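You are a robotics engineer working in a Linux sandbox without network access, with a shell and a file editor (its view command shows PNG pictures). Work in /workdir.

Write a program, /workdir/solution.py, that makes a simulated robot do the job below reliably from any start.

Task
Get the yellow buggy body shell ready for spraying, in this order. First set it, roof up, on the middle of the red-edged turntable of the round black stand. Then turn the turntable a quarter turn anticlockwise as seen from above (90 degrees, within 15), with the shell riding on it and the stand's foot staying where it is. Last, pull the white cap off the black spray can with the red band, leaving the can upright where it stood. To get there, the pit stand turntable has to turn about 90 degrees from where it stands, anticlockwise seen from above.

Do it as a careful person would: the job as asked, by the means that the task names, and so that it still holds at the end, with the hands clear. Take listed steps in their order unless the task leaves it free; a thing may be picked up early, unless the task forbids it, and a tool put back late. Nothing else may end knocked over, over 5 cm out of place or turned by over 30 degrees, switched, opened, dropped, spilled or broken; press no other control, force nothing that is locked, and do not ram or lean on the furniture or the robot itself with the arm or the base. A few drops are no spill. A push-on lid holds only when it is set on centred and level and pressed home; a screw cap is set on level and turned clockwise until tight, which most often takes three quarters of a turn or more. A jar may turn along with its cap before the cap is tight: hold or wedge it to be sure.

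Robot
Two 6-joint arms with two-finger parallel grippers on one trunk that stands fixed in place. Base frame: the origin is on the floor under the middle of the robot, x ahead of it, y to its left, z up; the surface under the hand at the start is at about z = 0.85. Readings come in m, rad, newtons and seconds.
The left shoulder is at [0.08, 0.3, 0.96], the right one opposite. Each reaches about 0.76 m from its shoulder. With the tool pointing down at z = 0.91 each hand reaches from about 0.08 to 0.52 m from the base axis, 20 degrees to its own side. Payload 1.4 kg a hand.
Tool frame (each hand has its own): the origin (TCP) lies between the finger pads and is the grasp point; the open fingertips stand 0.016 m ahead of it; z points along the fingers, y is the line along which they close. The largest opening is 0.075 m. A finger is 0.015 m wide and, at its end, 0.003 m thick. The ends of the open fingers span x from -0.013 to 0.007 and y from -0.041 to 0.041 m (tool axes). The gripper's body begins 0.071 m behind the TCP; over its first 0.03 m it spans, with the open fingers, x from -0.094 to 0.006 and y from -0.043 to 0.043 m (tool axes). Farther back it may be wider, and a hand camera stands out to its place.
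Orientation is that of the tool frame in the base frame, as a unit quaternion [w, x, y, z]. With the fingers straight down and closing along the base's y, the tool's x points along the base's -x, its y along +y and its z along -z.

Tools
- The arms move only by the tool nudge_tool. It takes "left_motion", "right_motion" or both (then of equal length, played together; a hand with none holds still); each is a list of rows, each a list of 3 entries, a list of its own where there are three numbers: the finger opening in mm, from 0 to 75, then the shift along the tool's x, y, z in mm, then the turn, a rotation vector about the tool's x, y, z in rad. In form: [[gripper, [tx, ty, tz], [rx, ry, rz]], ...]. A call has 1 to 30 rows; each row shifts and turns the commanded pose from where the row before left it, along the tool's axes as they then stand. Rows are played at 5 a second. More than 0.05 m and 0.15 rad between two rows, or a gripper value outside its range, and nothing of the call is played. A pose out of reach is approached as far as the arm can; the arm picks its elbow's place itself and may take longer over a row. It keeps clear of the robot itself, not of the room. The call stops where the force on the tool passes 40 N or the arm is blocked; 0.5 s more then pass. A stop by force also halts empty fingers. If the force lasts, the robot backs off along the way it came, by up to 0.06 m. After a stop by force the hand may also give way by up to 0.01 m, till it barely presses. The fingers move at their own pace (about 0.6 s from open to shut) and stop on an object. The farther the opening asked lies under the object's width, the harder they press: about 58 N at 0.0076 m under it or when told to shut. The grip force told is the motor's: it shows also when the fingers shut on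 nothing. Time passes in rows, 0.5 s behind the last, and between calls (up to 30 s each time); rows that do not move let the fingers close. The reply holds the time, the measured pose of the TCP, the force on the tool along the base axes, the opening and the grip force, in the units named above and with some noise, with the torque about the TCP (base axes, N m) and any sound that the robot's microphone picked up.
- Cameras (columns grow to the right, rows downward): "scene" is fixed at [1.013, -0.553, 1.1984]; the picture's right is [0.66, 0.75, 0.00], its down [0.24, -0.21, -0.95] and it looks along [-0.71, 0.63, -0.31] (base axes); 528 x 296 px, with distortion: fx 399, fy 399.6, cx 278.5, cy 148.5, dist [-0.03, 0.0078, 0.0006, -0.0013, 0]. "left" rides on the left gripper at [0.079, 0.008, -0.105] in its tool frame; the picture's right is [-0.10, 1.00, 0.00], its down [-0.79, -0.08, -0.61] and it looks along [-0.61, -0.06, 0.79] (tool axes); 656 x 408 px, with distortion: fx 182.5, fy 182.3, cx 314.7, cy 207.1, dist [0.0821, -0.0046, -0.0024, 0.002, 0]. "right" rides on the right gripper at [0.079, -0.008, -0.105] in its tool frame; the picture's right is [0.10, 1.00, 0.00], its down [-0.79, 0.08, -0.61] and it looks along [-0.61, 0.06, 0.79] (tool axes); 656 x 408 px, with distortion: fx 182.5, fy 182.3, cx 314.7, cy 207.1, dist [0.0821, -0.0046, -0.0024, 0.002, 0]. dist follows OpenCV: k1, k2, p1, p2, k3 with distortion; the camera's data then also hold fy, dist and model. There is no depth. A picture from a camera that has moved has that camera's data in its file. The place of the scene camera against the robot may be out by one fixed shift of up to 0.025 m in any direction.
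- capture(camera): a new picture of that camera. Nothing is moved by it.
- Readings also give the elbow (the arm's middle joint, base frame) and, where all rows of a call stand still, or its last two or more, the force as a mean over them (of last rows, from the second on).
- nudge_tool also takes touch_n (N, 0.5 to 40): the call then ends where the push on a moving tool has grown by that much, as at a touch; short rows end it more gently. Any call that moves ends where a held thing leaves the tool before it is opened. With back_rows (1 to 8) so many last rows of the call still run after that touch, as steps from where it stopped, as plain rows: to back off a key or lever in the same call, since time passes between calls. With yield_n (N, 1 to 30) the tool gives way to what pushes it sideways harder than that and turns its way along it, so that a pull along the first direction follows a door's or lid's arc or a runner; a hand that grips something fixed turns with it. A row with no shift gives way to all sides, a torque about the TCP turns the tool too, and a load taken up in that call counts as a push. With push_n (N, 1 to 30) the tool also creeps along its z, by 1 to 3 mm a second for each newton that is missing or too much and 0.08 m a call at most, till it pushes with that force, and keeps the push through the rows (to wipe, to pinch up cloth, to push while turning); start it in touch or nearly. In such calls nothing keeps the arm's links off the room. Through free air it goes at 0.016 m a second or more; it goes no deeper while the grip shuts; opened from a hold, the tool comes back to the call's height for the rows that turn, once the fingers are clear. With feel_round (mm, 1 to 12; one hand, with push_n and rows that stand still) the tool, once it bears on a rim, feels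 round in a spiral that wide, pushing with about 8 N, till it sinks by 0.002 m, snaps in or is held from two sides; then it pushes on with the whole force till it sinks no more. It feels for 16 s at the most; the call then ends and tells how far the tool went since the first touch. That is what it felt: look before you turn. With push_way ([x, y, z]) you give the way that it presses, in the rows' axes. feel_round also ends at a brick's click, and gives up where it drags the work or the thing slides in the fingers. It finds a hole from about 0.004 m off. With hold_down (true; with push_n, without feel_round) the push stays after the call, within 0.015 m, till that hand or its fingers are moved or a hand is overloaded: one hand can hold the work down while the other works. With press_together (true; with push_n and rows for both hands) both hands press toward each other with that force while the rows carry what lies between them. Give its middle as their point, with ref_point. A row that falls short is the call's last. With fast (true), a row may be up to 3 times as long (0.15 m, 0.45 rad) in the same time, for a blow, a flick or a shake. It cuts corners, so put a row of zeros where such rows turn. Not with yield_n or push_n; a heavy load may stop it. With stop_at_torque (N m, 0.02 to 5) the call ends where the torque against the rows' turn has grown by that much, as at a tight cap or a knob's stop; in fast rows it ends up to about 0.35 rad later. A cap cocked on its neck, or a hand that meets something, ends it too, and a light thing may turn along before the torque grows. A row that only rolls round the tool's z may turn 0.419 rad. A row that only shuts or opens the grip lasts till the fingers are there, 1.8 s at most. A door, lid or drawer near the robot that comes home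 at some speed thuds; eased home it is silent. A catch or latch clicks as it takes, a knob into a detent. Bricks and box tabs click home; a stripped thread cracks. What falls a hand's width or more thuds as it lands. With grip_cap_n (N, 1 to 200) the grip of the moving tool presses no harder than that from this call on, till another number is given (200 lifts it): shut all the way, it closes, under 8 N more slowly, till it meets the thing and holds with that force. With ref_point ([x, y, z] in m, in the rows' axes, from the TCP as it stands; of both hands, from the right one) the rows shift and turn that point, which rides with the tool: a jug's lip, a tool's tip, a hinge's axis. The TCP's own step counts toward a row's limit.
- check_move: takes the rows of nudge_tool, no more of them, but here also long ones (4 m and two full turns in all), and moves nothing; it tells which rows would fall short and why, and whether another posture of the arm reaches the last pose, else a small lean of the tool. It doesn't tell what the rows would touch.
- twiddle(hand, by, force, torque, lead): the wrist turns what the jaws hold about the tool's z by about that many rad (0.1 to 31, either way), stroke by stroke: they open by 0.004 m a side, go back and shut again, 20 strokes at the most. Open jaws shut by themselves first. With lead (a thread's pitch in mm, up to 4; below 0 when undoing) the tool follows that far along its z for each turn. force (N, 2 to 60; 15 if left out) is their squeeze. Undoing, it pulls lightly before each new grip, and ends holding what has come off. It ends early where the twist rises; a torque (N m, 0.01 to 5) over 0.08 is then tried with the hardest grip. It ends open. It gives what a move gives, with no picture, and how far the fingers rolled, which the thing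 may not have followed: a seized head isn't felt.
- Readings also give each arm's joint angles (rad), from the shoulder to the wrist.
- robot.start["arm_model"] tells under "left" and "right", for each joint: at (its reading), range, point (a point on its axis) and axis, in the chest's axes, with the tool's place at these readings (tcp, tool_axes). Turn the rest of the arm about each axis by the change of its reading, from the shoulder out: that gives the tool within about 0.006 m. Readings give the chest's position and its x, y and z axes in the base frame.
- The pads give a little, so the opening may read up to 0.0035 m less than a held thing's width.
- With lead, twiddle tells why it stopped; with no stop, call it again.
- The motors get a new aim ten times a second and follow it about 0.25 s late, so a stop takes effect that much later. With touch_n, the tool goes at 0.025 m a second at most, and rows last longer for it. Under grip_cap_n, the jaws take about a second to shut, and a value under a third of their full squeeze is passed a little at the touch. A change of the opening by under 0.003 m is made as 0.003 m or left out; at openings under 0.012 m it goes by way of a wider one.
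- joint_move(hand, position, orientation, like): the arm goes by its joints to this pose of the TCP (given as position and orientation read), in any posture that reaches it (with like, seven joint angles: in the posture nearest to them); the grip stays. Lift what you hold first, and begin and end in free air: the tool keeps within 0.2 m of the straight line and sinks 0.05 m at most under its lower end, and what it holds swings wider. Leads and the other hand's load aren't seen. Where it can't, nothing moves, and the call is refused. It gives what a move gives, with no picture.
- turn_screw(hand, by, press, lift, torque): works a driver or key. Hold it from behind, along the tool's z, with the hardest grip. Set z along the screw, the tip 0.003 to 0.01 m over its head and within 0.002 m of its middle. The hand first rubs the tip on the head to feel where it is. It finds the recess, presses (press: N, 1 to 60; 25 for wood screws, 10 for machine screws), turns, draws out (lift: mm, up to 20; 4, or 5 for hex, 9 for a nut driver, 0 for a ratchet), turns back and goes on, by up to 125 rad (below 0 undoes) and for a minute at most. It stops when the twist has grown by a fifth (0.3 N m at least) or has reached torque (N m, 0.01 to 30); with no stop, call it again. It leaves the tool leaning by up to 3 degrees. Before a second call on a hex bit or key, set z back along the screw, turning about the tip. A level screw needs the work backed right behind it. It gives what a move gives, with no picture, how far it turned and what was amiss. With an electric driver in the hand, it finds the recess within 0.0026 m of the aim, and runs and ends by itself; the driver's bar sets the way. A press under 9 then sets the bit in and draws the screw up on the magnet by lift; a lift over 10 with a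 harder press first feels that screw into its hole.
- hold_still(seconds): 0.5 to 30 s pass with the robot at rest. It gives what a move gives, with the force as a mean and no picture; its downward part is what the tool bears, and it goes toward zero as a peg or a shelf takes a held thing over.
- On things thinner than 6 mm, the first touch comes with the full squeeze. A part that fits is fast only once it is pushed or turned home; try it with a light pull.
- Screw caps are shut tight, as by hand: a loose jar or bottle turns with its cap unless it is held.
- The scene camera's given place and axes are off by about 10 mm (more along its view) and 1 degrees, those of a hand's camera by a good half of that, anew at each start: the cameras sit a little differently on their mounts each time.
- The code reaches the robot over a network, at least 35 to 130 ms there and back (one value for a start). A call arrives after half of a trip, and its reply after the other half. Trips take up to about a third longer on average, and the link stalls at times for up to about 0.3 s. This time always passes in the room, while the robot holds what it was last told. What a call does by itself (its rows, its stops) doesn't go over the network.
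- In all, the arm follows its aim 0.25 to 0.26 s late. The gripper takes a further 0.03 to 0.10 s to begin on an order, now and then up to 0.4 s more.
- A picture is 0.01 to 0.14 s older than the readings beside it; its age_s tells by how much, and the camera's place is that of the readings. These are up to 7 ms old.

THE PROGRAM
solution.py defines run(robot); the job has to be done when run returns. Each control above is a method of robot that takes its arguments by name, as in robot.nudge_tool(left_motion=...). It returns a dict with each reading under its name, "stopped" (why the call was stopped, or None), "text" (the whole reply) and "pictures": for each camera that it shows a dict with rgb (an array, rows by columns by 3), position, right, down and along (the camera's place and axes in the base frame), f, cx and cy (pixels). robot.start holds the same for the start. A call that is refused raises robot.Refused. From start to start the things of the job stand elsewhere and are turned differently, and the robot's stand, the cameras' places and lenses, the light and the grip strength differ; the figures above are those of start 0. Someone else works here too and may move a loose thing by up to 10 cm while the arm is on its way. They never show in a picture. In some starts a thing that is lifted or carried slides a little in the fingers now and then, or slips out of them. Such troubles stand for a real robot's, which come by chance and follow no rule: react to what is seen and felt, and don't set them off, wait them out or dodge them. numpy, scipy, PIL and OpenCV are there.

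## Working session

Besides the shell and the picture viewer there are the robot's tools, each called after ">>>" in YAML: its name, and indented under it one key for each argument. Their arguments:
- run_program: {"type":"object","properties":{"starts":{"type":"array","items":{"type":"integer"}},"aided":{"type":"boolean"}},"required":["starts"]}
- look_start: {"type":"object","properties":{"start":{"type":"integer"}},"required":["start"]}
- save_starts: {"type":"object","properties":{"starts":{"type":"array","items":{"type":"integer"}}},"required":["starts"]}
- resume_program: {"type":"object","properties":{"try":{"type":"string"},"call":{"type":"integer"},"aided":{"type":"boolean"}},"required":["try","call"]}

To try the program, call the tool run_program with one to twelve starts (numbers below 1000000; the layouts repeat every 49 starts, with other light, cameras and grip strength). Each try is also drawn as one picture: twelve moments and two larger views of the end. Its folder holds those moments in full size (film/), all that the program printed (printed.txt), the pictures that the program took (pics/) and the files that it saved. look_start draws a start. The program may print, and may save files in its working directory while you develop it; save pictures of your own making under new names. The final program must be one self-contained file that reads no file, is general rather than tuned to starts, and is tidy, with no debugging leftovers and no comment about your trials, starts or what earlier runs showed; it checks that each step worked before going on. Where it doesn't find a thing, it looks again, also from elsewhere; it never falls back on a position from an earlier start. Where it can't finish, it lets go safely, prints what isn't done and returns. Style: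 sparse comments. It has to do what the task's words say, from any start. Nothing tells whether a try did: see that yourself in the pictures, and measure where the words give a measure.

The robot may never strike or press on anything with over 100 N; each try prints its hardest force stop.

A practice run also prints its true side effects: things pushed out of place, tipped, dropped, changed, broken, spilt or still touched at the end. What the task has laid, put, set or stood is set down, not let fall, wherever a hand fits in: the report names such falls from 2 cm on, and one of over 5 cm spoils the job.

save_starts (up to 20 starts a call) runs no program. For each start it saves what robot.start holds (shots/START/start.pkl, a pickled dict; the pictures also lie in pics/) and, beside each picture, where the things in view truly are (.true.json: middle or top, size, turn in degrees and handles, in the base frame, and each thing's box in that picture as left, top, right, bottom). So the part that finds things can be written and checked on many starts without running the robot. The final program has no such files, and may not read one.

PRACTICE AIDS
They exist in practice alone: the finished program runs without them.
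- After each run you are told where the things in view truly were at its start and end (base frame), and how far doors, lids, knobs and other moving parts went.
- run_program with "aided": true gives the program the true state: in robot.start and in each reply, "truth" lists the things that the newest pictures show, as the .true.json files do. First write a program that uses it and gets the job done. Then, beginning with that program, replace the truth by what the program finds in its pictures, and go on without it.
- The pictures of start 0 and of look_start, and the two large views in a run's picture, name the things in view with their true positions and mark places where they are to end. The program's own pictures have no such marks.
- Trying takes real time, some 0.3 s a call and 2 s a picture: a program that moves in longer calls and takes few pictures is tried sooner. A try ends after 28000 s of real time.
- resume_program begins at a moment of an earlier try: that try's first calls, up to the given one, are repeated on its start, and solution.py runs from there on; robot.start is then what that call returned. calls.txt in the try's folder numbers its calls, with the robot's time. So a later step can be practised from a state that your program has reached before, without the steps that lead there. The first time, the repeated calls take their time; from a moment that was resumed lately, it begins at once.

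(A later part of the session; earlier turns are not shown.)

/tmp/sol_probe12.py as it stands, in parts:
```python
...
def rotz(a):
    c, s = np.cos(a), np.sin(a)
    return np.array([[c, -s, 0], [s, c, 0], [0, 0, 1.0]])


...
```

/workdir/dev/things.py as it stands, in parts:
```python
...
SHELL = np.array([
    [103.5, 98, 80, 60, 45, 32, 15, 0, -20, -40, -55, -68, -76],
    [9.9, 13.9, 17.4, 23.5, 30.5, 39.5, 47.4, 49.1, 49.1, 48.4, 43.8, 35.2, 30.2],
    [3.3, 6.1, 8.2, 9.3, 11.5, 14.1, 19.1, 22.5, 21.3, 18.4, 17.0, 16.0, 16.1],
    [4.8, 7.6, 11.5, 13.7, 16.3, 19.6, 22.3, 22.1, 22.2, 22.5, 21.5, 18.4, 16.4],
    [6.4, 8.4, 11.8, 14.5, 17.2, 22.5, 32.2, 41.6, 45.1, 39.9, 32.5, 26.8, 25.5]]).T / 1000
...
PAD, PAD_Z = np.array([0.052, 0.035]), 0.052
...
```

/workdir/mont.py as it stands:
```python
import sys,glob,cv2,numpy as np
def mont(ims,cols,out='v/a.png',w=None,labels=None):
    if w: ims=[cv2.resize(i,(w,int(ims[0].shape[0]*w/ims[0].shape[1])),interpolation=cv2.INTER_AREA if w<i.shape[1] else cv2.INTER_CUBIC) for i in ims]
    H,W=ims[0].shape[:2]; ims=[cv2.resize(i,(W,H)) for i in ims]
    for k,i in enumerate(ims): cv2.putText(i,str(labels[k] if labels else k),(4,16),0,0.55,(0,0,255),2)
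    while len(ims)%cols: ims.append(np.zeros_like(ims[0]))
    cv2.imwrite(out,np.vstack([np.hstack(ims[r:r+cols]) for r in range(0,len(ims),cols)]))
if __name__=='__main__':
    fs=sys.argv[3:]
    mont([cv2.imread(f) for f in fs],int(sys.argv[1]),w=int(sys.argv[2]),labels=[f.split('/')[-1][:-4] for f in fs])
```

```bash
cd /workdir && sed -n 62,90p dev/things.py | cut -c1-260; sed -n 242,250p dev/things.py; cat dev/base.py | cut -c1-200 | head -60; ls dev/probe* ; grep -h "TRUE OFFSET" runs/*/log.txt | wc -l
```

```text
WING_RIMS = np.vstack([np.linspace(P[i], P[i + k], 24) for P in WING for k in (1, 2, 4) for i in range(8) if not i & k])


def shell_skin():
    rows = np.arange(len(SHELL))
    fine = np.column_stack([np.interp(np.arange(4 * rows[-1] + 1) / 4, rows, c) for c in SHELL.T])
    a = np.linspace(0, np.pi, 25)
    return np.array([np.stack([fine[:, :1] + 0 * a, fine[:, 1 + 2 * k, None] * np.sign(np.cos(a)) * abs(np.cos(a)) ** e,
                               fine[:, 2 + 2 * k, None] * abs(np.sin(a)) ** e], -1) for k, e in enumerate((0.574, 0.523))])


def shell_marks():
    """Points on the rims of windows and roundel, each with the rim's direction, its mark's middle and the way that it faces."""
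    rims = []
    for mark in (SIDE_WINDOW, SIDE_WINDOW * [1, -1, 1], WINDSCREEN, ROUNDEL):
        facing = unit(np.cross(mark[2] - mark[0], mark[3] - mark[1]))
        places = [0.5] if mark is ROUNDEL else [0.25, 0.5, 0.75]
        for a, b in zip(mark, np.roll(mark, -1, 0)):
            rims += [[a + (b - a) * u, b - a, mark.mean(0), facing * np.sign(facing[2])] for u in places]
    return np.array(rims).transpose(1, 0, 2)


SKIN, MARKS = shell_skin(), shell_marks()
SHELL_RIM, OPEN_TAIL = SKIN[0, :, ::24].reshape(-1, 3), SKIN[:, -1].reshape(-1, 3)
HULL, COARSE_HULL = ([SKIN[k, i:i + stride + 1:4, ::thin].reshape(-1, 3) for k in (0, 1) for i in range(0, SKIN.shape[1] - 1, stride)]
                     for stride, thin in ((4, 1), (12, 3)))


def shell_overlap(sight, S, seen):


PLATE, PLATE_Z = np.array([0.055, 0.0385]), (0.0442, 0.0482)
PAD, PAD_Z = np.array([0.052, 0.035]), 0.052
FOOT_RADIUS, FOOT_Z = 0.062, 0.007
SIDES = np.array([[1, 0], [0, 1], [-1, 0], [0, -1]])


def rectangle(half, z, places=np.linspace(-0.9, 0.9, 9)):
import re,sys,pickle,json,glob,os,time
import numpy as np, cv2
from copy import copy
from functools import partial, cached_property
from itertools import product, takewhile
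from scipy.spatial.distance import cdist
from scipy.ndimage import gaussian_filter1d, binary_fill_holes
from scipy.spatial import cKDTree
sys.path.insert(0,'/workdir')
from mont import mont
for _f in ["kin","cam","weave","edges","hand","body","things","arm","bench","plan"]: exec(open(f'/workdir/dev/{_f}.py').read())
np.set_printoptions(precision=4,suppress=True,linewidth=200)
def start(i): return pickle.load(open(f'/workdir/shots/{i}/start.pkl','rb'))
def things(i):
    T={}
    for c in ['scene','left','right']:
        for t in json.load(open(f'/workdir/shots/{i}/pics/000_{c}.true.json'))['things']: T.setdefault(t['name'],t)
    return T
def loadpic(f):
    d=json.load(open(f[:-4]+'.json')); d['rgb']=cv2.imread(f)[...,::-1].copy(); return d
def top(v,c,half=0.15,res=0.0005,z=0.85,pose=None):
    g=np.arange(-half,half,res); Y,X=np.meshgrid(c[1]-g,c[0]-g)
    return sample(v.rgb,v.project(np.dstack([X,Y,0*X+z]),pose))[...,::-1].copy()
def pose_of(r, side):
    w, x, y, z = r[side + "_orientation"]
    return frame(Rotation.from_quat([x, y, z, w]).as_matrix(), r[side + "_position"])
def nominal(side):
    s=1 if side=='left' else -1
    return frame(Rotation.from_matrix(np.array([[-0.098*s,-0.7872,-0.6088],[0.9952,-0.0775*s,-0.0605*s],[0,-0.6118,0.791]])).as_matrix(),[0.079,0.008*s,-0.105])
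def things(i):
    T={}
    for c in ['scene','left','right']:
        for t in json.load(open(f'/workdir/shots/{i}/pics/000_{c}.true.json'))['things']: T.setdefault(t['name'],t)
    T.setdefault('pit stand',{'centre':T['pit stand top']['top']})
    return T
def overlay(v,sets,size=(520,400),pad=24,gamma=0.7,focus=None):
    q=np.vstack(sets) if focus is None else focus; q=q[v.inside(q,-30)]; c=(q.max(0)+q.min(0))/2; s=min(np.array(size)/(np.ptp(q,axis=0)+pad)); h=np.array(size)/2
    im=cv2.warpAffine((255*(v.rgb[...,::-1]/255.)**gamma).astype(np.uint8),np.array([[s,0,h[0]-s*c[0]],[0,s,h[1]-s*c[1]]]),size,flags=cv2.INTER_CUBIC)
    for k,px in enumerate(sets):
        for u in (px-c)*s+h: cv2.circle(im,tuple(int(round(a)) for a in u),1,[(0,255,0),(255,255,0),(255,0,255),(0,255,255),(255,0,0)][k%5],-1)
    return im[::-1,::-1].copy()
class Fake:
    def __init__(s,i): s.start=start(i)
def world(i):
    r=Fake(i); latest=dict(r.start); L=Arm(r,'left',latest); R=Arm(r,'right',latest); L.other,R.other=R,L
    for A in (L,R): A.offsets=np.zeros(7); A.shift=np.zeros(3); A.clues=[]
    t=things(i); B=Bench(); st=t['pit stand']['centre']
    B.things['stand']=lying([*st[:2],0],TABLE); B.things['can']=lying([*t['red spray paint can']['centre'][:2],0],TABLE)
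    B.things['shell']=lying([*t['buggy body shell']['centre'][:2],np.radians(t['buggy body shell']['yaw']-90)],TABLE); B.left_end=st[1]+.39
    X,Y=CELLS[...,0]-st[0],CELLS[...,1]-st[1]
    rect=lambda x0,x1,y0,y1:(X>x0)&(X<x1)&(Y>y0)&(Y<y1)
    B.bare=rect(-.175,.3,-.65,.39)&~rect(.135,1,-.5,-.27)&~rect(.09,.16,-.04,.15)&~rect(.13,1,.17,1)&~rect(.18,1,-.14,-.085)
    for n in B.things: B.eyes[n]=B.things[n][:3,3]+[-.18,0,.2]; B.bare&=~B.footprint(n,.006,True)
    for A in (L,R): A.latest[A.side+'_position']=[.33,A.kin.base[1],1.11]
    return B,L,R
def sights(run):
    d=glob.glob(f'/workdir/runs/{run}*')[0]; Z=pickle.load(open(d+'/sights.pkl','rb'))
    fs=[f for f in sorted(glob.glob(d+'/pics/*.png')) if 'scene' not in f and not os.path.basename(f).startswith('000')]
    class L:
        def __len__(s): return len(Z)
dev/probe10.py
dev/probe11.py
dev/probe12.py
dev/probe13.py
dev/probe14.py
dev/probe15.py
dev/probe16.py
dev/probe17.py
dev/probe18.py
dev/probe19.py
dev/probe9.py
120
```

```bash
cd /workdir && export OMP_NUM_THREADS=1 && sed -n 48,61p dev/things.py | cut -c1-250; cat > dev/u1.py <<'E'
exec(open('/workdir/dev/base.py').read())
from scipy.spatial import ConvexHull
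rim=np.vstack([np.column_stack([np.linspace(-.09,.1,400),s*np.interp(np.linspace(-.09,.1,400),SHELL[:,0][np.argsort(SHELL[:,0])],SHELL[:,1][np.argsort(SHELL[:,0])])]) for s in (1,-1)])
def marg(a,ox,oy,com=-.0145):
    q=(rim-[ox,oy])@rotz(-a)[:2,:2].T
    on=rim[(abs(q)<PAD).all(1)]
    if len(on)<3 or len(set(np.sign(on[:,1])))<2: return -99
    h=ConvexHull(on,qhull_options='QJ'); return -1000*(h.equations@[com,0,1]).max()
for a in (40,45,50,60,70,90):
    print(a)
    for oy in (0,.004,-.004): print('   oy',oy,[round(marg(np.radians(a),ox,oy),1) for ox in np.arange(-.02,.0101,.0025)])
print(np.arange(-20,10.1,2.5))
E
python3 dev/u1.py; grep -h "TRUE OFFSET" runs/*/log.txt | sort -u | awk '{print}' | sed 's/TRUE OFFSET//' | tr '\n' ';' | cut -c1-4200
```

```text
# Shell, in mm: place along it (nose first), half width and height of the hull, the same of the spine and cabin.
SHELL = np.array([
    [103.5, 98, 80, 60, 45, 32, 15, 0, -20, -40, -55, -68, -76],
    [9.9, 13.9, 17.4, 23.5, 30.5, 39.5, 47.4, 49.1, 49.1, 48.4, 43.8, 35.2, 30.2],
    [3.3, 6.1, 8.2, 9.3, 11.5, 14.1, 19.1, 22.5, 21.3, 18.4, 17.0, 16.0, 16.1],
    [4.8, 7.6, 11.5, 13.7, 16.3, 19.6, 22.3, 22.1, 22.2, 22.5, 21.5, 18.4, 16.4],
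    [6.4, 8.4, 11.8, 14.5, 17.2, 22.5, 32.2, 41.6, 45.1, 39.9, 32.5, 26.8, 25.5]]).T / 1000
SIDE_WINDOW = np.array([[-32, 16.1, 41.5], [5.5, 14.5, 37.6], [9.4, 22.6, 26.8], [-28.2, 24.9, 26.9]]) / 1000
WINDSCREEN = np.array([[5.1, 11.2, 38.2], [5.1, -11.2, 38.2], [24.9, -15.6, 26.3], [24.9, 15.6, 26.3]]) / 1000
ROUNDEL = np.array([[10.9 * np.cos(a) - 17.2, 10.9 * np.sin(a), 42.9 - 0.7 * np.cos(a)] for a in np.arange(8) * np.pi / 4]) / 1000
WING_BLADE = np.array([[x, y, z + d] for x, z in ((-76.5, 27.8), (-102.6, 36.5)) for y in (-43.2, 43.2) for d in (-0.6, 0.6)]) / 1000
WING_END = np.array([[x, y, z] for x, span in ((-79.5, (25.2, 34.1)), (-103.5, (27.6, 43))) for y in (42, 43.2) for z in span]) / 1000
WING = [WING_BLADE, WING_END, WING_END * [1, -1, 1]]
40
   oy 0 [np.float64(5.7), np.float64(8.3), np.float64(10.8), np.float64(9.0), np.float64(6.7), np.float64(4.2), np.float64(1.7), np.float64(-0.6), np.float64(-3.0), np.float64(-5.3), np.float64(-7.6), np.float64(-9.9), np.float64(-12.3)]
   oy 0.004 [np.float64(5.4), np.float64(7.9), np.float64(10.8), np.float64(9.8), np.float64(7.3), np.float64(4.9), np.float64(2.4), np.float64(-0.2), np.float64(-2.5), np.float64(-5.1), np.float64(-7.2), np.float64(-9.6), np.float64(-12.2)]
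   oy -0.004 [np.float64(6.3), np.float64(8.9), np.float64(11.4), np.float64(8.7), np.float64(5.9), np.float64(3.4), np.float64(1.1), np.float64(-0.9), np.float64(-3.4), np.float64(-5.5), np.float64(-8.0), np.float64(-10.3), np.float64(-12.2)]
45
   oy 0 [np.float64(6.7), np.float64(9.5), np.float64(12.1), np.float64(10.3), np.float64(7.7), np.float64(5.2), np.float64(2.8), np.float64(0.5), np.float64(-2.3), np.float64(-4.4), np.float64(-7.0), np.float64(-9.3), np.float64(-11.7)]
   oy 0.004 [np.float64(6.9), np.float64(9.4), np.float64(12.2), np.float64(10.4), np.float64(7.8), np.float64(5.2), np.float64(2.6), np.float64(0.3), np.float64(-2.3), np.float64(-4.9), np.float64(-7.3), np.float64(-9.4), np.float64(-12.0)]
   oy -0.004 [np.float64(6.8), np.float64(9.2), np.float64(11.8), np.float64(10.4), np.float64(7.8), np.float64(5.3), np.float64(2.8), np.float64(0.3), np.float64(-1.8), np.float64(-4.4), np.float64(-6.7), np.float64(-8.8), np.float64(-11.3)]
50
   oy 0 [np.float64(7.7), np.float64(10.3), np.float64(12.9), np.float64(11.3), np.float64(9.0), np.float64(6.4), np.float64(3.8), np.float64(1.2), np.float64(-1.1), np.float64(-3.7), np.float64(-6.1), np.float64(-8.4), np.float64(-10.8)]
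   oy 0.004 [np.float64(8.8), np.float64(11.4), np.float64(13.3), np.float64(10.7), np.float64(8.1), np.float64(5.7), np.float64(2.9), np.float64(0.5), np.float64(-2.1), np.float64(-4.5), np.float64(-7.1), np.float64(-9.5), np.float64(-12.1)]
   oy -0.004 [np.float64(6.8), np.float64(9.5), np.float64(12.1), np.float64(12.1), np.float64(9.5), np.float64(7.2), np.float64(4.4), np.float64(2.1), np.float64(-0.4), np.float64(-2.7), np.float64(-5.3), np.float64(-7.7), np.float64(-10.0)]
60
   oy 0 [np.float64(9.7), np.float64(12.3), np.float64(15.2), np.float64(13.6), np.float64(11.2), np.float64(8.6), np.float64(5.7), np.float64(3.4), np.float64(0.7), np.float64(-1.6), np.float64(-4.3), np.float64(-6.6), np.float64(-9.2)]
   oy 0.004 [np.float64(12.7), np.float64(15.3), np.float64(13.8), np.float64(11.2), np.float64(8.6), np.float64(6.2), np.float64(3.4), np.float64(1.0), np.float64(-1.4), np.float64(-4.0), np.float64(-6.6), np.float64(-9.0), np.float64(-11.4)]
   oy -0.004 [np.float64(7.6), np.float64(10.0), np.float64(12.4), np.float64(15.2), np.float64(13.4), np.float64(10.9), np.float64(8.3), np.float64(5.7), np.float64(3.3), np.float64(0.7), np.float64(-2.1), np.float64(-4.4), np.float64(-6.8)]
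70
   oy 0 [np.float64(12.4), np.float64(15.2), np.float64(18.1), np.float64(16.7), np.float64(13.8), np.float64(11.2), np.float64(8.6), np.float64(6.0), np.float64(3.4), np.float64(1.0), np.float64(-1.4), np.float64(-4.0), np.float64(-6.6)]
   oy 0.004 [np.float64(19.2), np.float64(16.3), np.float64(13.7), np.float64(11.4), np.float64(8.8), np.float64(6.2), np.float64(3.8), np.float64(1.4), np.float64(-1.4), np.float64(-3.7), np.float64(-6.1), np.float64(-8.7), np.float64(-10.8)]
   oy -0.004 [np.float64(7.5), np.float64(10.4), np.float64(12.7), np.float64(15.3), np.float64(17.7), np.float64(16.6), np.float64(14.0), np.float64(11.2), np.float64(8.6), np.float64(6.2), np.float64(3.6), np.float64(0.7), np.float64(-1.6)]
90
   oy 0 [np.float64(29.3), np.float64(31.6), np.float64(34.0), np.float64(32.6), np.float64(30.3), np.float64(27.9), np.float64(25.5), np.float64(22.6), np.float64(20.3), np.float64(17.9), np.float64(15.5), np.float64(12.6), np.float64(10.3)]
   oy 0.004 [np.float64(29.3), np.float64(31.6), np.float64(34.0), np.float64(32.6), np.float64(30.3), np.float64(27.9), np.float64(0.3), np.float64(-1.0), np.float64(-2.1), np.float64(-3.2), np.float64(-4.3), np.float64(-5.7), np.float64(-6.9)]
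   oy -0.004 [np.float64(29.3), np.float64(31.6), np.float64(34.0), np.float64(32.6), np.float64(30.3), np.float64(27.9), np.float64(0.3), np.float64(-1.0), np.float64(-2.1), np.float64(-3.2), np.float64(-4.3), np.float64(-5.7), np.float64(-6.9)]
[-20.  -17.5 -15.  -12.5 -10.   -7.5  -5.   -2.5   0.    2.5   5.    7.5  10. ]
 [-1.7 -2.7] rel 54 tilt 0; [-11.  -7.] rel 54 tilt 0; [-11.5  -1.6] rel 51 tilt 0; [-11.5  -1.6] rel 52 tilt 0; [-11.5  -2. ] rel 49 tilt 0; [-11.6   0.6] rel 56 tilt 0; [-11.9   1.5] rel 48 tilt 0; [-11.9   1.5] rel 49 tilt 0; [-12.1  -1.9] rel 45 tilt 0; [-12.2  -2.9] rel 48 tilt 0; [-12.7   1.5] rel 58 tilt 0; [-12.8   0.6] rel 54 tilt 0; [-12.9  -1.9] rel 48 tilt 0; [-13.4  -2.1] rel 59 tilt 0; [-13.5  -0. ] rel 48 tilt 0; [-13.6  -0.9] rel 58 tilt 0; [-13.9  -1.5] rel 60 tilt 0; [-14.1   0.7] rel 51 tilt 0; [-14.1   1.8] rel 58 tilt 0; [-14.8   1.6] rel 48 tilt 0; [-15.5   1.1] rel 49 tilt 0; [-15.5   1.6] rel 55 tilt 0; [-16.2 -10.1] rel 52 tilt 0; [-3.  -4.1] rel 49 tilt 0; [-3.2 -4. ] rel 50 tilt 0; [-3.3 -7.5] rel 46 tilt 0; [-3.3 -7.9] rel 46 tilt 0; [-3.7  6. ] rel 51 tilt 0; [-3.7 -3.4] rel 50 tilt 0; [-3.9 -3.1] rel 51 tilt 0; [-4.2  0.3] rel 48 tilt 0; [-4.2  0.4] rel 50 tilt 0; [-4.5 -2.4] rel 51 tilt 0; [-4.9  0.9] rel 50 tilt 0; [-4.9  1.1] rel 48 tilt 0; [-5.  -0.1] rel 52 tilt 0; [-5.  -1.9] rel 49 tilt 0; [-5.1 -1.7] rel 50 tilt 0; [-5.1 -3.4] rel 50 tilt 0; [-5.1 -9.5] rel 50 tilt 0; [-5.2 -3.2] rel 51 tilt 0; [-5.4 -4.4] rel 49 tilt 0; [-5.6  0.5] rel 50 tilt 0; [-5.6  0.6] rel 54 tilt 0; [-5.6  1. ] rel 52 tilt 0; [-5.8 -2.4] rel 49 tilt 0; [-5.9 -2.2] rel 51 tilt 0; [-5.9 -3.8] rel 51 tilt 0; [-57.   -5.7] rel 55 tilt 23; [-6.  -2.1] rel 50 tilt 0; [-6.  8.] rel 53 tilt 0; [-6.2  1.5] rel 52 tilt 0; [-6.2  2.6] rel 50 tilt 0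; [-6.3  1.4] rel 52 tilt 0; [-6.3  2.2] rel 50 tilt 0; [-6.4  0.2] rel 53 tilt 0; [-6.4  0.3] rel 50 tilt 0; [-6.4 -0. ] rel 49 tilt 0; [-6.4 -0.1] rel 48 tilt 0; [-6.5 -3.2] rel 50 tilt 0; [-6.7  3.6] rel 51 tilt 0; [-65.    8.6] rel 62 tilt 21; [-7.   0.6] rel 50 tilt 0; [-7.   0.7] rel 51 tilt 0; [-7.  1.] rel 52 tilt 0; [-7.2  0.4] rel 44 tilt 0; [-7.2  9.6] rel 53 tilt 0; [-7.2 -0.4] rel 51 tilt 0; [-7.2 -0.8] rel 50 tilt 0; [-7.7  1.2] rel 50 tilt 0; [-7.7  7.9] rel 51 tilt 0; [-7.8  0.1] rel 52 tilt 0; [-7.8  2.8] rel 124 tilt 0; [-7.8  3.4] rel 44 tilt 0; [-70.3 -13.6] rel 46 tilt 22; [-8.   0.9] rel 121 tilt 0; [-8.1 -4.4] rel 48 tilt 0; [-8.4  2. ] rel 49 tilt 0; [-8.5  0.4] rel 52 tilt 0; [-8.5 -1.3] rel 131 tilt 0; [-8.6  9.8] rel 53 tilt 0; [-8.7 -2.1] rel 50 tilt 0; [-8.7 -2.1] rel 52 tilt 0; [-8.9 -2.3] rel 48 tilt 0; [-9. -3.] rel 48 tilt 0; [-9.2  0.1] rel 52 tilt 0; [-9.9  1.4] rel 41 tilt 0;
```

```bash
cd /workdir && awk '/not set on/,/is not turned/' runs/071_start2041/log.txt | grep -v "^#.*look\|SEND" | cut -c1-190 | tail -50
```

```text
===== the shell is not set on the turntable 21.4
  spot stand [ 0.526  -0.1055  0.8493] 0.8 
  spot can MISS
  spot shell [ 0.5025 -0.4288  0.85  ] 69.7 
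plan [37. 51.] None
  spot stand [ 0.5179 -0.0986  0.8502] -0.3 
follow share 0.68 shift [-0.1  3.5  2. ] 0.6
  spot shell [ 0.4992 -0.4276  0.85  ] 70.3 
pinched dz 1.2 right t 54.2 p [ 0.4959 -0.4398  0.8937] lead [-0.8 -1.7  1.6] F [ 3.9 -2.8  1. ] op 0.0426 
skimmed 13.0 right t 57.5 p [ 0.4888 -0.2972  0.9067] lead [1.1 0.7 5.7] F [ 6.  -2.2  0. ] op 0.0425 
  watch op 0.0425 share 0.53 [[18, 36], [16, 18]] stand [-0.4 -0.1] miss [ 3.1 -7.1  0.3] [-1.5  1.4 -0.8] 
  miss [7.2 2.9 0.2]
above [-0.5  0.1  5.3]
down2 [2.  1.1 1.1]
  spot shell [ 0.5374 -0.0954  0.902 ] 50.8 
counts [[8, 14], [13, 16]] dyaw -0.6 match 0.93 680
  spot stand [ 0.5214 -0.105   0.85  ] 0.5 
  spot can MISS
OFFSET [-17.5   6.4]
plan [53. 51.] None
  leaning 1.39 1.52
  spot shell [ 0.5369 -0.1044  0.902 ] 55.1 
follow share 0.72 shift [-3.9 -0.9  0.9] 0.6
  spot shell [ 0.5356 -0.099   0.902 ] 51.4 
pinched dz -4.3 right t 117.1 p [ 0.5277 -0.1091  0.9402] lead [ 0.7 -1.8 -1. ] F [-0.7 -1.3  0.4] op 0.0452 
  watch op 0.0452 share 0.64 [[16, 36], [20, 20]] stand [4.4 2. ] miss [-4.8 -0.3  1.2] [ 1.2  1.2 -0.4] 
  miss [ 0.3 -3.5  1.4]
above [0.7 0.5 7.2]
down2 [1.9 0.7 0.4]
  spot shell [ 0.5327 -0.0927  0.902 ] 49.9 
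counts [[4, 9], [14, 17]] dyaw -0.0 match 0.95 354
  spot stand [ 0.5214 -0.1051  0.85  ] 0.5 
  spot can MISS
OFFSET [-16.8   0.7]
plan [53. 51.] None
  spot shell [ 0.5343 -0.0823  0.902 ] 51.2 
follow share 0.77 shift [-2.5 -0.8  0.8] 0.7
  spot shell [ 0.5317 -0.0951  0.902 ] 50.6 
pinched dz -3.7 right t 166.5 p [ 0.5252 -0.1041  0.9408] lead [-1.9 -0.9 -3.6] F [2.6 0.3 1.7] op 0.0429 
  watch op 0.0428 share 0.6 [[20, 36], [18, 19]] stand [ 1.6 -4.7] miss [ 5.1 -1.9  0.2] [-1.   0.2  0. ] 
  miss [0.3 3.8 0.2]
above [-0.8  0.3  6.6]
down2 [1.4 0.2 1.6]
  spot shell [ 0.5328 -0.094   0.902 ] 49.2 
counts [[3, 8], [14, 17]] dyaw -0.0 match 0.94 372
  spot stand [ 0.5217 -0.1046  0.85  ] 0.5 
  spot can MISS
OFFSET [-15.3   1.5]
===== the turntable is not turned 187.8
```

```bash
cd /workdir && for r in 060 067 071; do for d in runs/${r}_*; do echo -n "$(basename $d): "; grep -E "^OFFSET|^down2|^TURNED|^  miss" $d/log.txt | awk '/^down2/{f=1} /^  miss/{m=$0} /^OFFSET/{if(f){printf "%s (%s) | ", $0, m; f=0}}' | sed 's/OFFSET//g; s/  */ /g'; echo; done; done
```

```text
060_start2009:  [-7. -1.6] ( miss [ 7.7 1.7 -2. ]) | 
060_start2010:  [-6.6 -0.3] ( miss [7.1 1.6 0.7]) | 
060_start2011:  [-6.7 -0.1] ( miss [ 0.6 -0.7 -1.9]) | 
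060_start2012:  [-6.4 -1.9] ( miss [ 4.7 0.3 -2. ]) | 
060_start2013:  [-7.1 -0.8] ( miss [ 6.1 1.9 -1. ]) | 
060_start2014:  [-17.6 -1.4] ( miss [ 7.7 -0.3 -0.5]) | 
060_start2016:  [-7.3 -1.2] ( miss [ 8.1 0.7 -1.3]) | 
060_start2017:  [-9.2 -0.7] ( miss [ 6. 0. -0.9]) | 
060_start2018:  [-7.3 -2.9] ( miss [ 6.9 2.3 -0.7]) | 
060_start2019:  [-14.1 -1.1] ( miss [ 7.9 0. -0.5]) | 
060_start2020:  [-10.8 1.9] ( miss [ 6.4 0. -1.8]) | 
067_start2021:  [-10.3 -3.5] ( miss [ 3.3 -3.9 -0.7]) | 
067_start2022:  [-12.4 0.4] ( miss [ 5. -0.5 -0.5]) | 
067_start2023:  [-5.2 -4.5] ( miss [ 5.3 -2.9 -0.7]) | 
067_start2024:  [-9.6 -2.2] ( miss [8.1 0.1 0.4]) | 
067_start2025:  [-8.6 1.5] ( miss [ 4.7 0.6 -0.1]) | 
067_start2026:  [-14.5 4.4] ( miss [ 2.3 0.1 -1.4]) | 
067_start2027:  [-16.5 1.5] ( miss [ 3.3 -1.2 0.2]) | 
067_start2028:  [-9.7 1. ] ( miss [ 2.6 0.7 -2. ]) | 
067_start2029: 
067_start2030: 
067_start2031:  [-12.7 0.9] ( miss [ 1.9 -0.2 -0. ]) | 
067_start2032:  [-12.7 2.8] ( miss [ 5.6 -1. 0.2]) | 
071_start2033:  [-9.3 -0.3] ( miss [ 0.5 0.1 -2.6]) | 
071_start2034:  [-11.2 1.3] ( miss [ 1.7 -0.4 0.5]) | 
071_start2035:  [-8.5 -1.2] ( miss [ 6.4 2.4 -0.7]) | 
071_start2036:  [-10.9 -0.6] ( miss [ 0.7 -0. -1.6]) | 
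071_start2037:  [-15.5 1.2] ( miss [ 4.4 1.9 -0.7]) | 
071_start2038:  [-16.6 4. ] ( miss [ 3. -1.1 -0.1]) | 
071_start2039:  [-3.6 -1. ] ( miss [1.4 1.4 2.1]) | 
071_start2040:  [-8.8 -0.7] ( miss [ 3.3 0.2 -1.2]) | 
071_start2041:  [-17.5 6.4] ( miss [7.2 2.9 0.2]) | [-16.8 0.7] ( miss [ 0.3 -3.5 1.4]) | [-15.3 1.5] ( miss [0.3 3.8 0.2]) | 
071_start2042:  [-13.5 0.5] ( miss [ 0.6 1.1 -1.8]) | 
071_start2043:  [-11.5 1.1] ( miss [ 5.9 -2.7 1. ]) | 
071_start2044:  [-17. 4.3] ( miss [10.3 -0.1 -0. ]) | [-12.9 1.3] ( miss [ 3.7 -2.1 0.3]) | 
```

```bash
cd /workdir && wc -l solution.py && sed -n '/^def shell_holds/,/^def resting_places/p;/^def plan_shell/,/^def can_holds/p' dev/plan.py; sed -n '/    def push_on/,/    def fingers/p' dev/arm.py; cat dev/probe19.py
```

```text
2368 solution.py
def shell_holds(bench, arm, S, place=GRIP_PLACE, skew=0.0, roll=0.0, steepest=1.2):
    """The holds by the cabin that the hand can take on the shell where it lies."""
    cabin = frame(rot([roll, 0, 0]), [place, 0, 0.0425 + 0.012 * abs(roll)])
    holds = [cabin @ aim(np.zeros(3), tilt, end + skew) for tilt in HOLD_TILTS if tilt <= steepest for end in (0, np.pi)]
    return [H for H in holds if margin(bench, arm, [S @ T for T in descent(H)], shell=None if skew or roll else S) > 0.004]


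def sweep(S, P, angle):
    """Where the shell S passes while the turntable P turns by this angle, and a little more."""
    turns = np.linspace(-0.1 * np.sign(angle), angle + 0.12 * np.sign(angle), 24)
    return np.vstack([outline("shell", P @ frame(rotz(a)) @ inv(P) @ S) for a in turns])


def resting_places(bench, arm, P, angle):
def plan_shell(bench, right, left, angle):
    """A plan to carry the shell to the turntable and None, or None and one to slide it first; None if there is neither."""
    S, P = bench.things["shell"], bench.things["stand"]
    for pusher in (right, left):
        places = resting_places(bench, pusher, P, angle)
        carry = plan_carry(bench, right, S, places)
        drag = plan_drag(bench, right, S, places) if places and not carry and S[2, 3] == TABLE else None
        if carry or drag:
            return carry, drag
    return None


def turning_room(bench, right, left, D, angle):
    """Balls that fill the room needed to turn the turntable, with the shell at D, by this angle."""
    P = bench.things["stand"]
    for arm in (right, left):
        cost, path = plan_push(bench, arm, P, D, angle)
        if cost < POOR_PUSH:
            return np.vstack([sweep(D, P, angle)] + [arm.balls(T, 0) for T in path])
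    return None


BODY_HOLD, CAP_HOLD, STANDOFF = 0.112, 0.181, 0.08


def approach(G):
    return [backed(G, STANDOFF), backed(G, STANDOFF / 2), G]


def can_holds(bench, arm, C, *others):
    def push_on(self, *path, **options):
        """Like go, but keeps the lead that the command has over the hand, as soft joints need."""
        R = self.reading()
        lead_p, lead_R = self.command[:3, 3] - R[:3, 3], self.command[:3, :3] @ R[:3, :3].T
        lead_p *= 0.025 / max(np.linalg.norm(lead_p), 0.025)
        return self.send([frame(lead_R @ G[:3, :3], G[:3, 3] + lead_p) for G in map(self.as_read, path)], **options)

    def settle(self, T, within=0.0015, tries=4):
        for _ in range(tries):
            d, a = apart(self.pose(), T)
            if d < within and a < 0.02 or self.push_on(T, step=0.008) or self.fell_short:
                break
        return apart(self.pose(), T)[0]

    def bearing(self, R, force, lead):
        """The command that exerts this force at the read pose R, or as much of it as this lead gives."""
        return self.kin.bearing(R, force * min(1, lead / apart(R, self.kin.bearing(R, force))[0]))

    def fingers(self, width, rest=2, **options):
_run = run
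def run(robot):
    RUN, START, TAG = '067_start2030', 2030, 2
    s = pickle.load(open(f'/workdir/shots/{START}/start.pkl', 'rb')); z = pickle.load(open(f'/workdir/runs/{RUN}/dump_{TAG}.pkl', 'rb'))
    now = dict(robot.start); pics = {}
    for c in ('left', 'right'):
        r = robot.capture(camera=c); pics[c] = r['pictures'][c]
    robot.start = {**s, **{k: v for k, v in now.items() if k != 'pictures'}, **{k: v for k, v in r.items() if k != 'pictures'}, 'pictures': pics}
    def survey(self):
        self.bench.__dict__.update(z['bench']); self.things = self.bench.things
        for A in (self.left, self.right): A.__dict__.update(z[A.side])
        self.unturned = self.things['stand']; self.agreeing = [self.right, self.left]; self.can_spread = 0.004 ** 2 * np.eye(2)
    Job.survey = survey
    set_shell, first = Job.set_shell, [1]
    def once(self):
        if first: first.pop(); raise Failed('probe')
        set_shell(self)
    Job.set_shell = once
    _run(robot)
```

```bash
cd /workdir && cat > dev/u2.py <<'E'
import glob,re,numpy as np
np.set_printoptions(precision=1,suppress=True,linewidth=200)
num=lambda s:np.array([float(x) for x in re.findall(r'-?\d+\.?\d*(?:e-?\d+)?',s)])
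rows=[]
for d in sorted(sum((glob.glob(f'/workdir/runs/{r}_*') for r in sys.argv[1:]),[])) if (sys:=__import__('sys')) else []:
    f=False
    for l in open(d+'/log.txt'):
        l=re.sub(r'^(#\d+ )+','',l)
        if l.startswith('plan'): pl=l
        if l.startswith('follow'): fo=num(l)[1:4]
        if l.startswith('  miss'): m=num(l)
        if l.startswith('above'): ab=num(l)
        if l.startswith('down2'): dn=num(l[5:]); f=True
        if l.startswith('OFFSET') and f:
            f=False; o=num(l); t,y=num(pl)[:2]; u=np.array([np.cos(np.radians(y)),np.sin(np.radians(y))]); s=np.sign(u[0])
            print(d[-13:],'tilt',t,'yaw',y,'off',o,'outward err %.1f'%(-(o[0]+11)*s),'above %.1f down %.1f'%(ab[:2]@u*s,dn[:2]@u*s),'dz',dn[2],'follow',fo,'miss',m[1])
E
python3 dev/u2.py 067 071
```

```text
067_start2021 tilt 43.0 yaw -132.0 off [-10.3  -3.5] outward err 0.7 above -0.5 down 3.1 dz 3.6 follow [ 4.1 -3.5  3.4] miss -3.9
067_start2022 tilt 49.0 yaw 50.0 off [-12.4   0.4] outward err 1.4 above 0.5 down 0.0 dz 1.3 follow [-2.7  1.9 -0.1] miss -0.5
067_start2023 tilt 53.0 yaw -129.0 off [-5.2 -4.5] outward err 5.8 above -0.1 down 3.8 dz 6.1 follow [0.4 2.1 0.3] miss -2.9
067_start2024 tilt 53.0 yaw -129.0 off [-9.6 -2.2] outward err 1.4 above -1.2 down 0.8 dz 0.4 follow [ 0.2 -1.7  3.2] miss 0.1
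067_start2025 tilt 53.0 yaw -130.0 off [-8.6  1.5] outward err 2.4 above -0.0 down 0.1 dz 1.9 follow [3.3 0.4 0.8] miss 0.6
067_start2026 tilt 53.0 yaw 51.0 off [-14.5   4.4] outward err 3.5 above -0.1 down 2.3 dz 4.0 follow [-2.   0.8  1.1] miss 0.1
067_start2027 tilt 62.0 yaw 50.0 off [-16.5   1.5] outward err 5.5 above -0.5 down 1.1 dz 1.9 follow [-3.4 -0.5 -0.2] miss -1.2
067_start2028 tilt 53.0 yaw -130.0 off [-9.7  1. ] outward err 1.3 above -0.2 down 0.9 dz 2.8 follow [ 1.7 -1.3  1.4] miss 0.7
067_start2031 tilt 56.0 yaw 52.0 off [-12.7   0.9] outward err 1.7 above -1.8 down 0.9 dz 2.6 follow [ 6.3 -2.9 -2.3] miss -0.2
067_start2032 tilt 53.0 yaw 51.0 off [-12.7   2.8] outward err 1.7 above -0.1 down 0.4 dz 1.3 follow [-1.5 -1.9 -1.5] miss -1.0
071_start2033 tilt 56.0 yaw -130.0 off [-9.3 -0.3] outward err 1.7 above 0.7 down 2.1 dz 6.4 follow [-3.5  3.8  0.7] miss 0.1
071_start2034 tilt 53.0 yaw 50.0 off [-11.2   1.3] outward err 0.2 above 0.2 down -0.2 dz 1.1 follow [ 3.  -1.  -0.3] miss -0.4
071_start2035 tilt 53.0 yaw -129.0 off [-8.5 -1.2] outward err 2.5 above 0.1 down 0.7 dz 0.8 follow [4.1 1.1 2.6] miss 2.4
071_start2036 tilt 49.0 yaw -129.0 off [-10.9  -0.6] outward err 0.1 above 0.4 down 0.5 dz 4.0 follow [-0.3 -3.4  1. ] miss -0.0
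071_start2037 tilt 49.0 yaw 50.0 off [-15.5   1.2] outward err 4.5 above 0.6 down 1.6 dz 1.8 follow [-2.5 -2.   0.7] miss 1.9
071_start2038 tilt 53.0 yaw 50.0 off [-16.6   4. ] outward err 5.6 above 0.2 down 1.5 dz 2.1 follow [0.8 4.4 1. ] miss -1.1
071_start2039 tilt 53.0 yaw -130.0 off [-3.6 -1. ] outward err 7.4 above -0.1 down 0.6 dz 2.6 follow [ 0.7 -0.9  1.9] miss 1.4
071_start2040 tilt 53.0 yaw -130.0 off [-8.8 -0.7] outward err 2.2 above -0.1 down 0.5 dz 1.1 follow [ 0.1  5.4 -1.8] miss 0.2
071_start2041 tilt 37.0 yaw 51.0 off [-17.5   6.4] outward err 6.5 above -0.2 down 2.1 dz 1.1 follow [-0.1  3.5  2. ] miss 2.9
071_start2041 tilt 53.0 yaw 51.0 off [-16.8   0.7] outward err 5.8 above 0.8 down 1.7 dz 0.4 follow [-3.9 -0.9  0.9] miss -3.5
071_start2041 tilt 53.0 yaw 51.0 off [-15.3   1.5] outward err 4.3 above -0.3 down 1.0 dz 1.6 follow [-2.5 -0.8  0.8] miss 3.8
071_start2042 tilt 53.0 yaw -130.0 off [-13.5   0.5] outward err -2.5 above -0.3 down 0.2 dz 3.1 follow [ 0.8 -3.1  0.9] miss 1.1
071_start2043 tilt 62.0 yaw -127.0 off [-11.5   1.1] outward err -0.5 above -0.5 down 0.6 dz 1.6 follow [-4.8  0.1 -4.3] miss -2.7
071_start2044 tilt 53.0 yaw 50.0 off [-17.    4.3] outward err 6.0 above -0.3 down 2.8 dz 1.7 follow [-1.  -1.4 -1. ] miss -0.1
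071_start2044 tilt 56.0 yaw 50.0 off [-12.9   1.3] outward err 1.9 above -0.5 down 0.5 dz -0.3 follow [-2.1 -2.2 -0. ] miss -2.1
```

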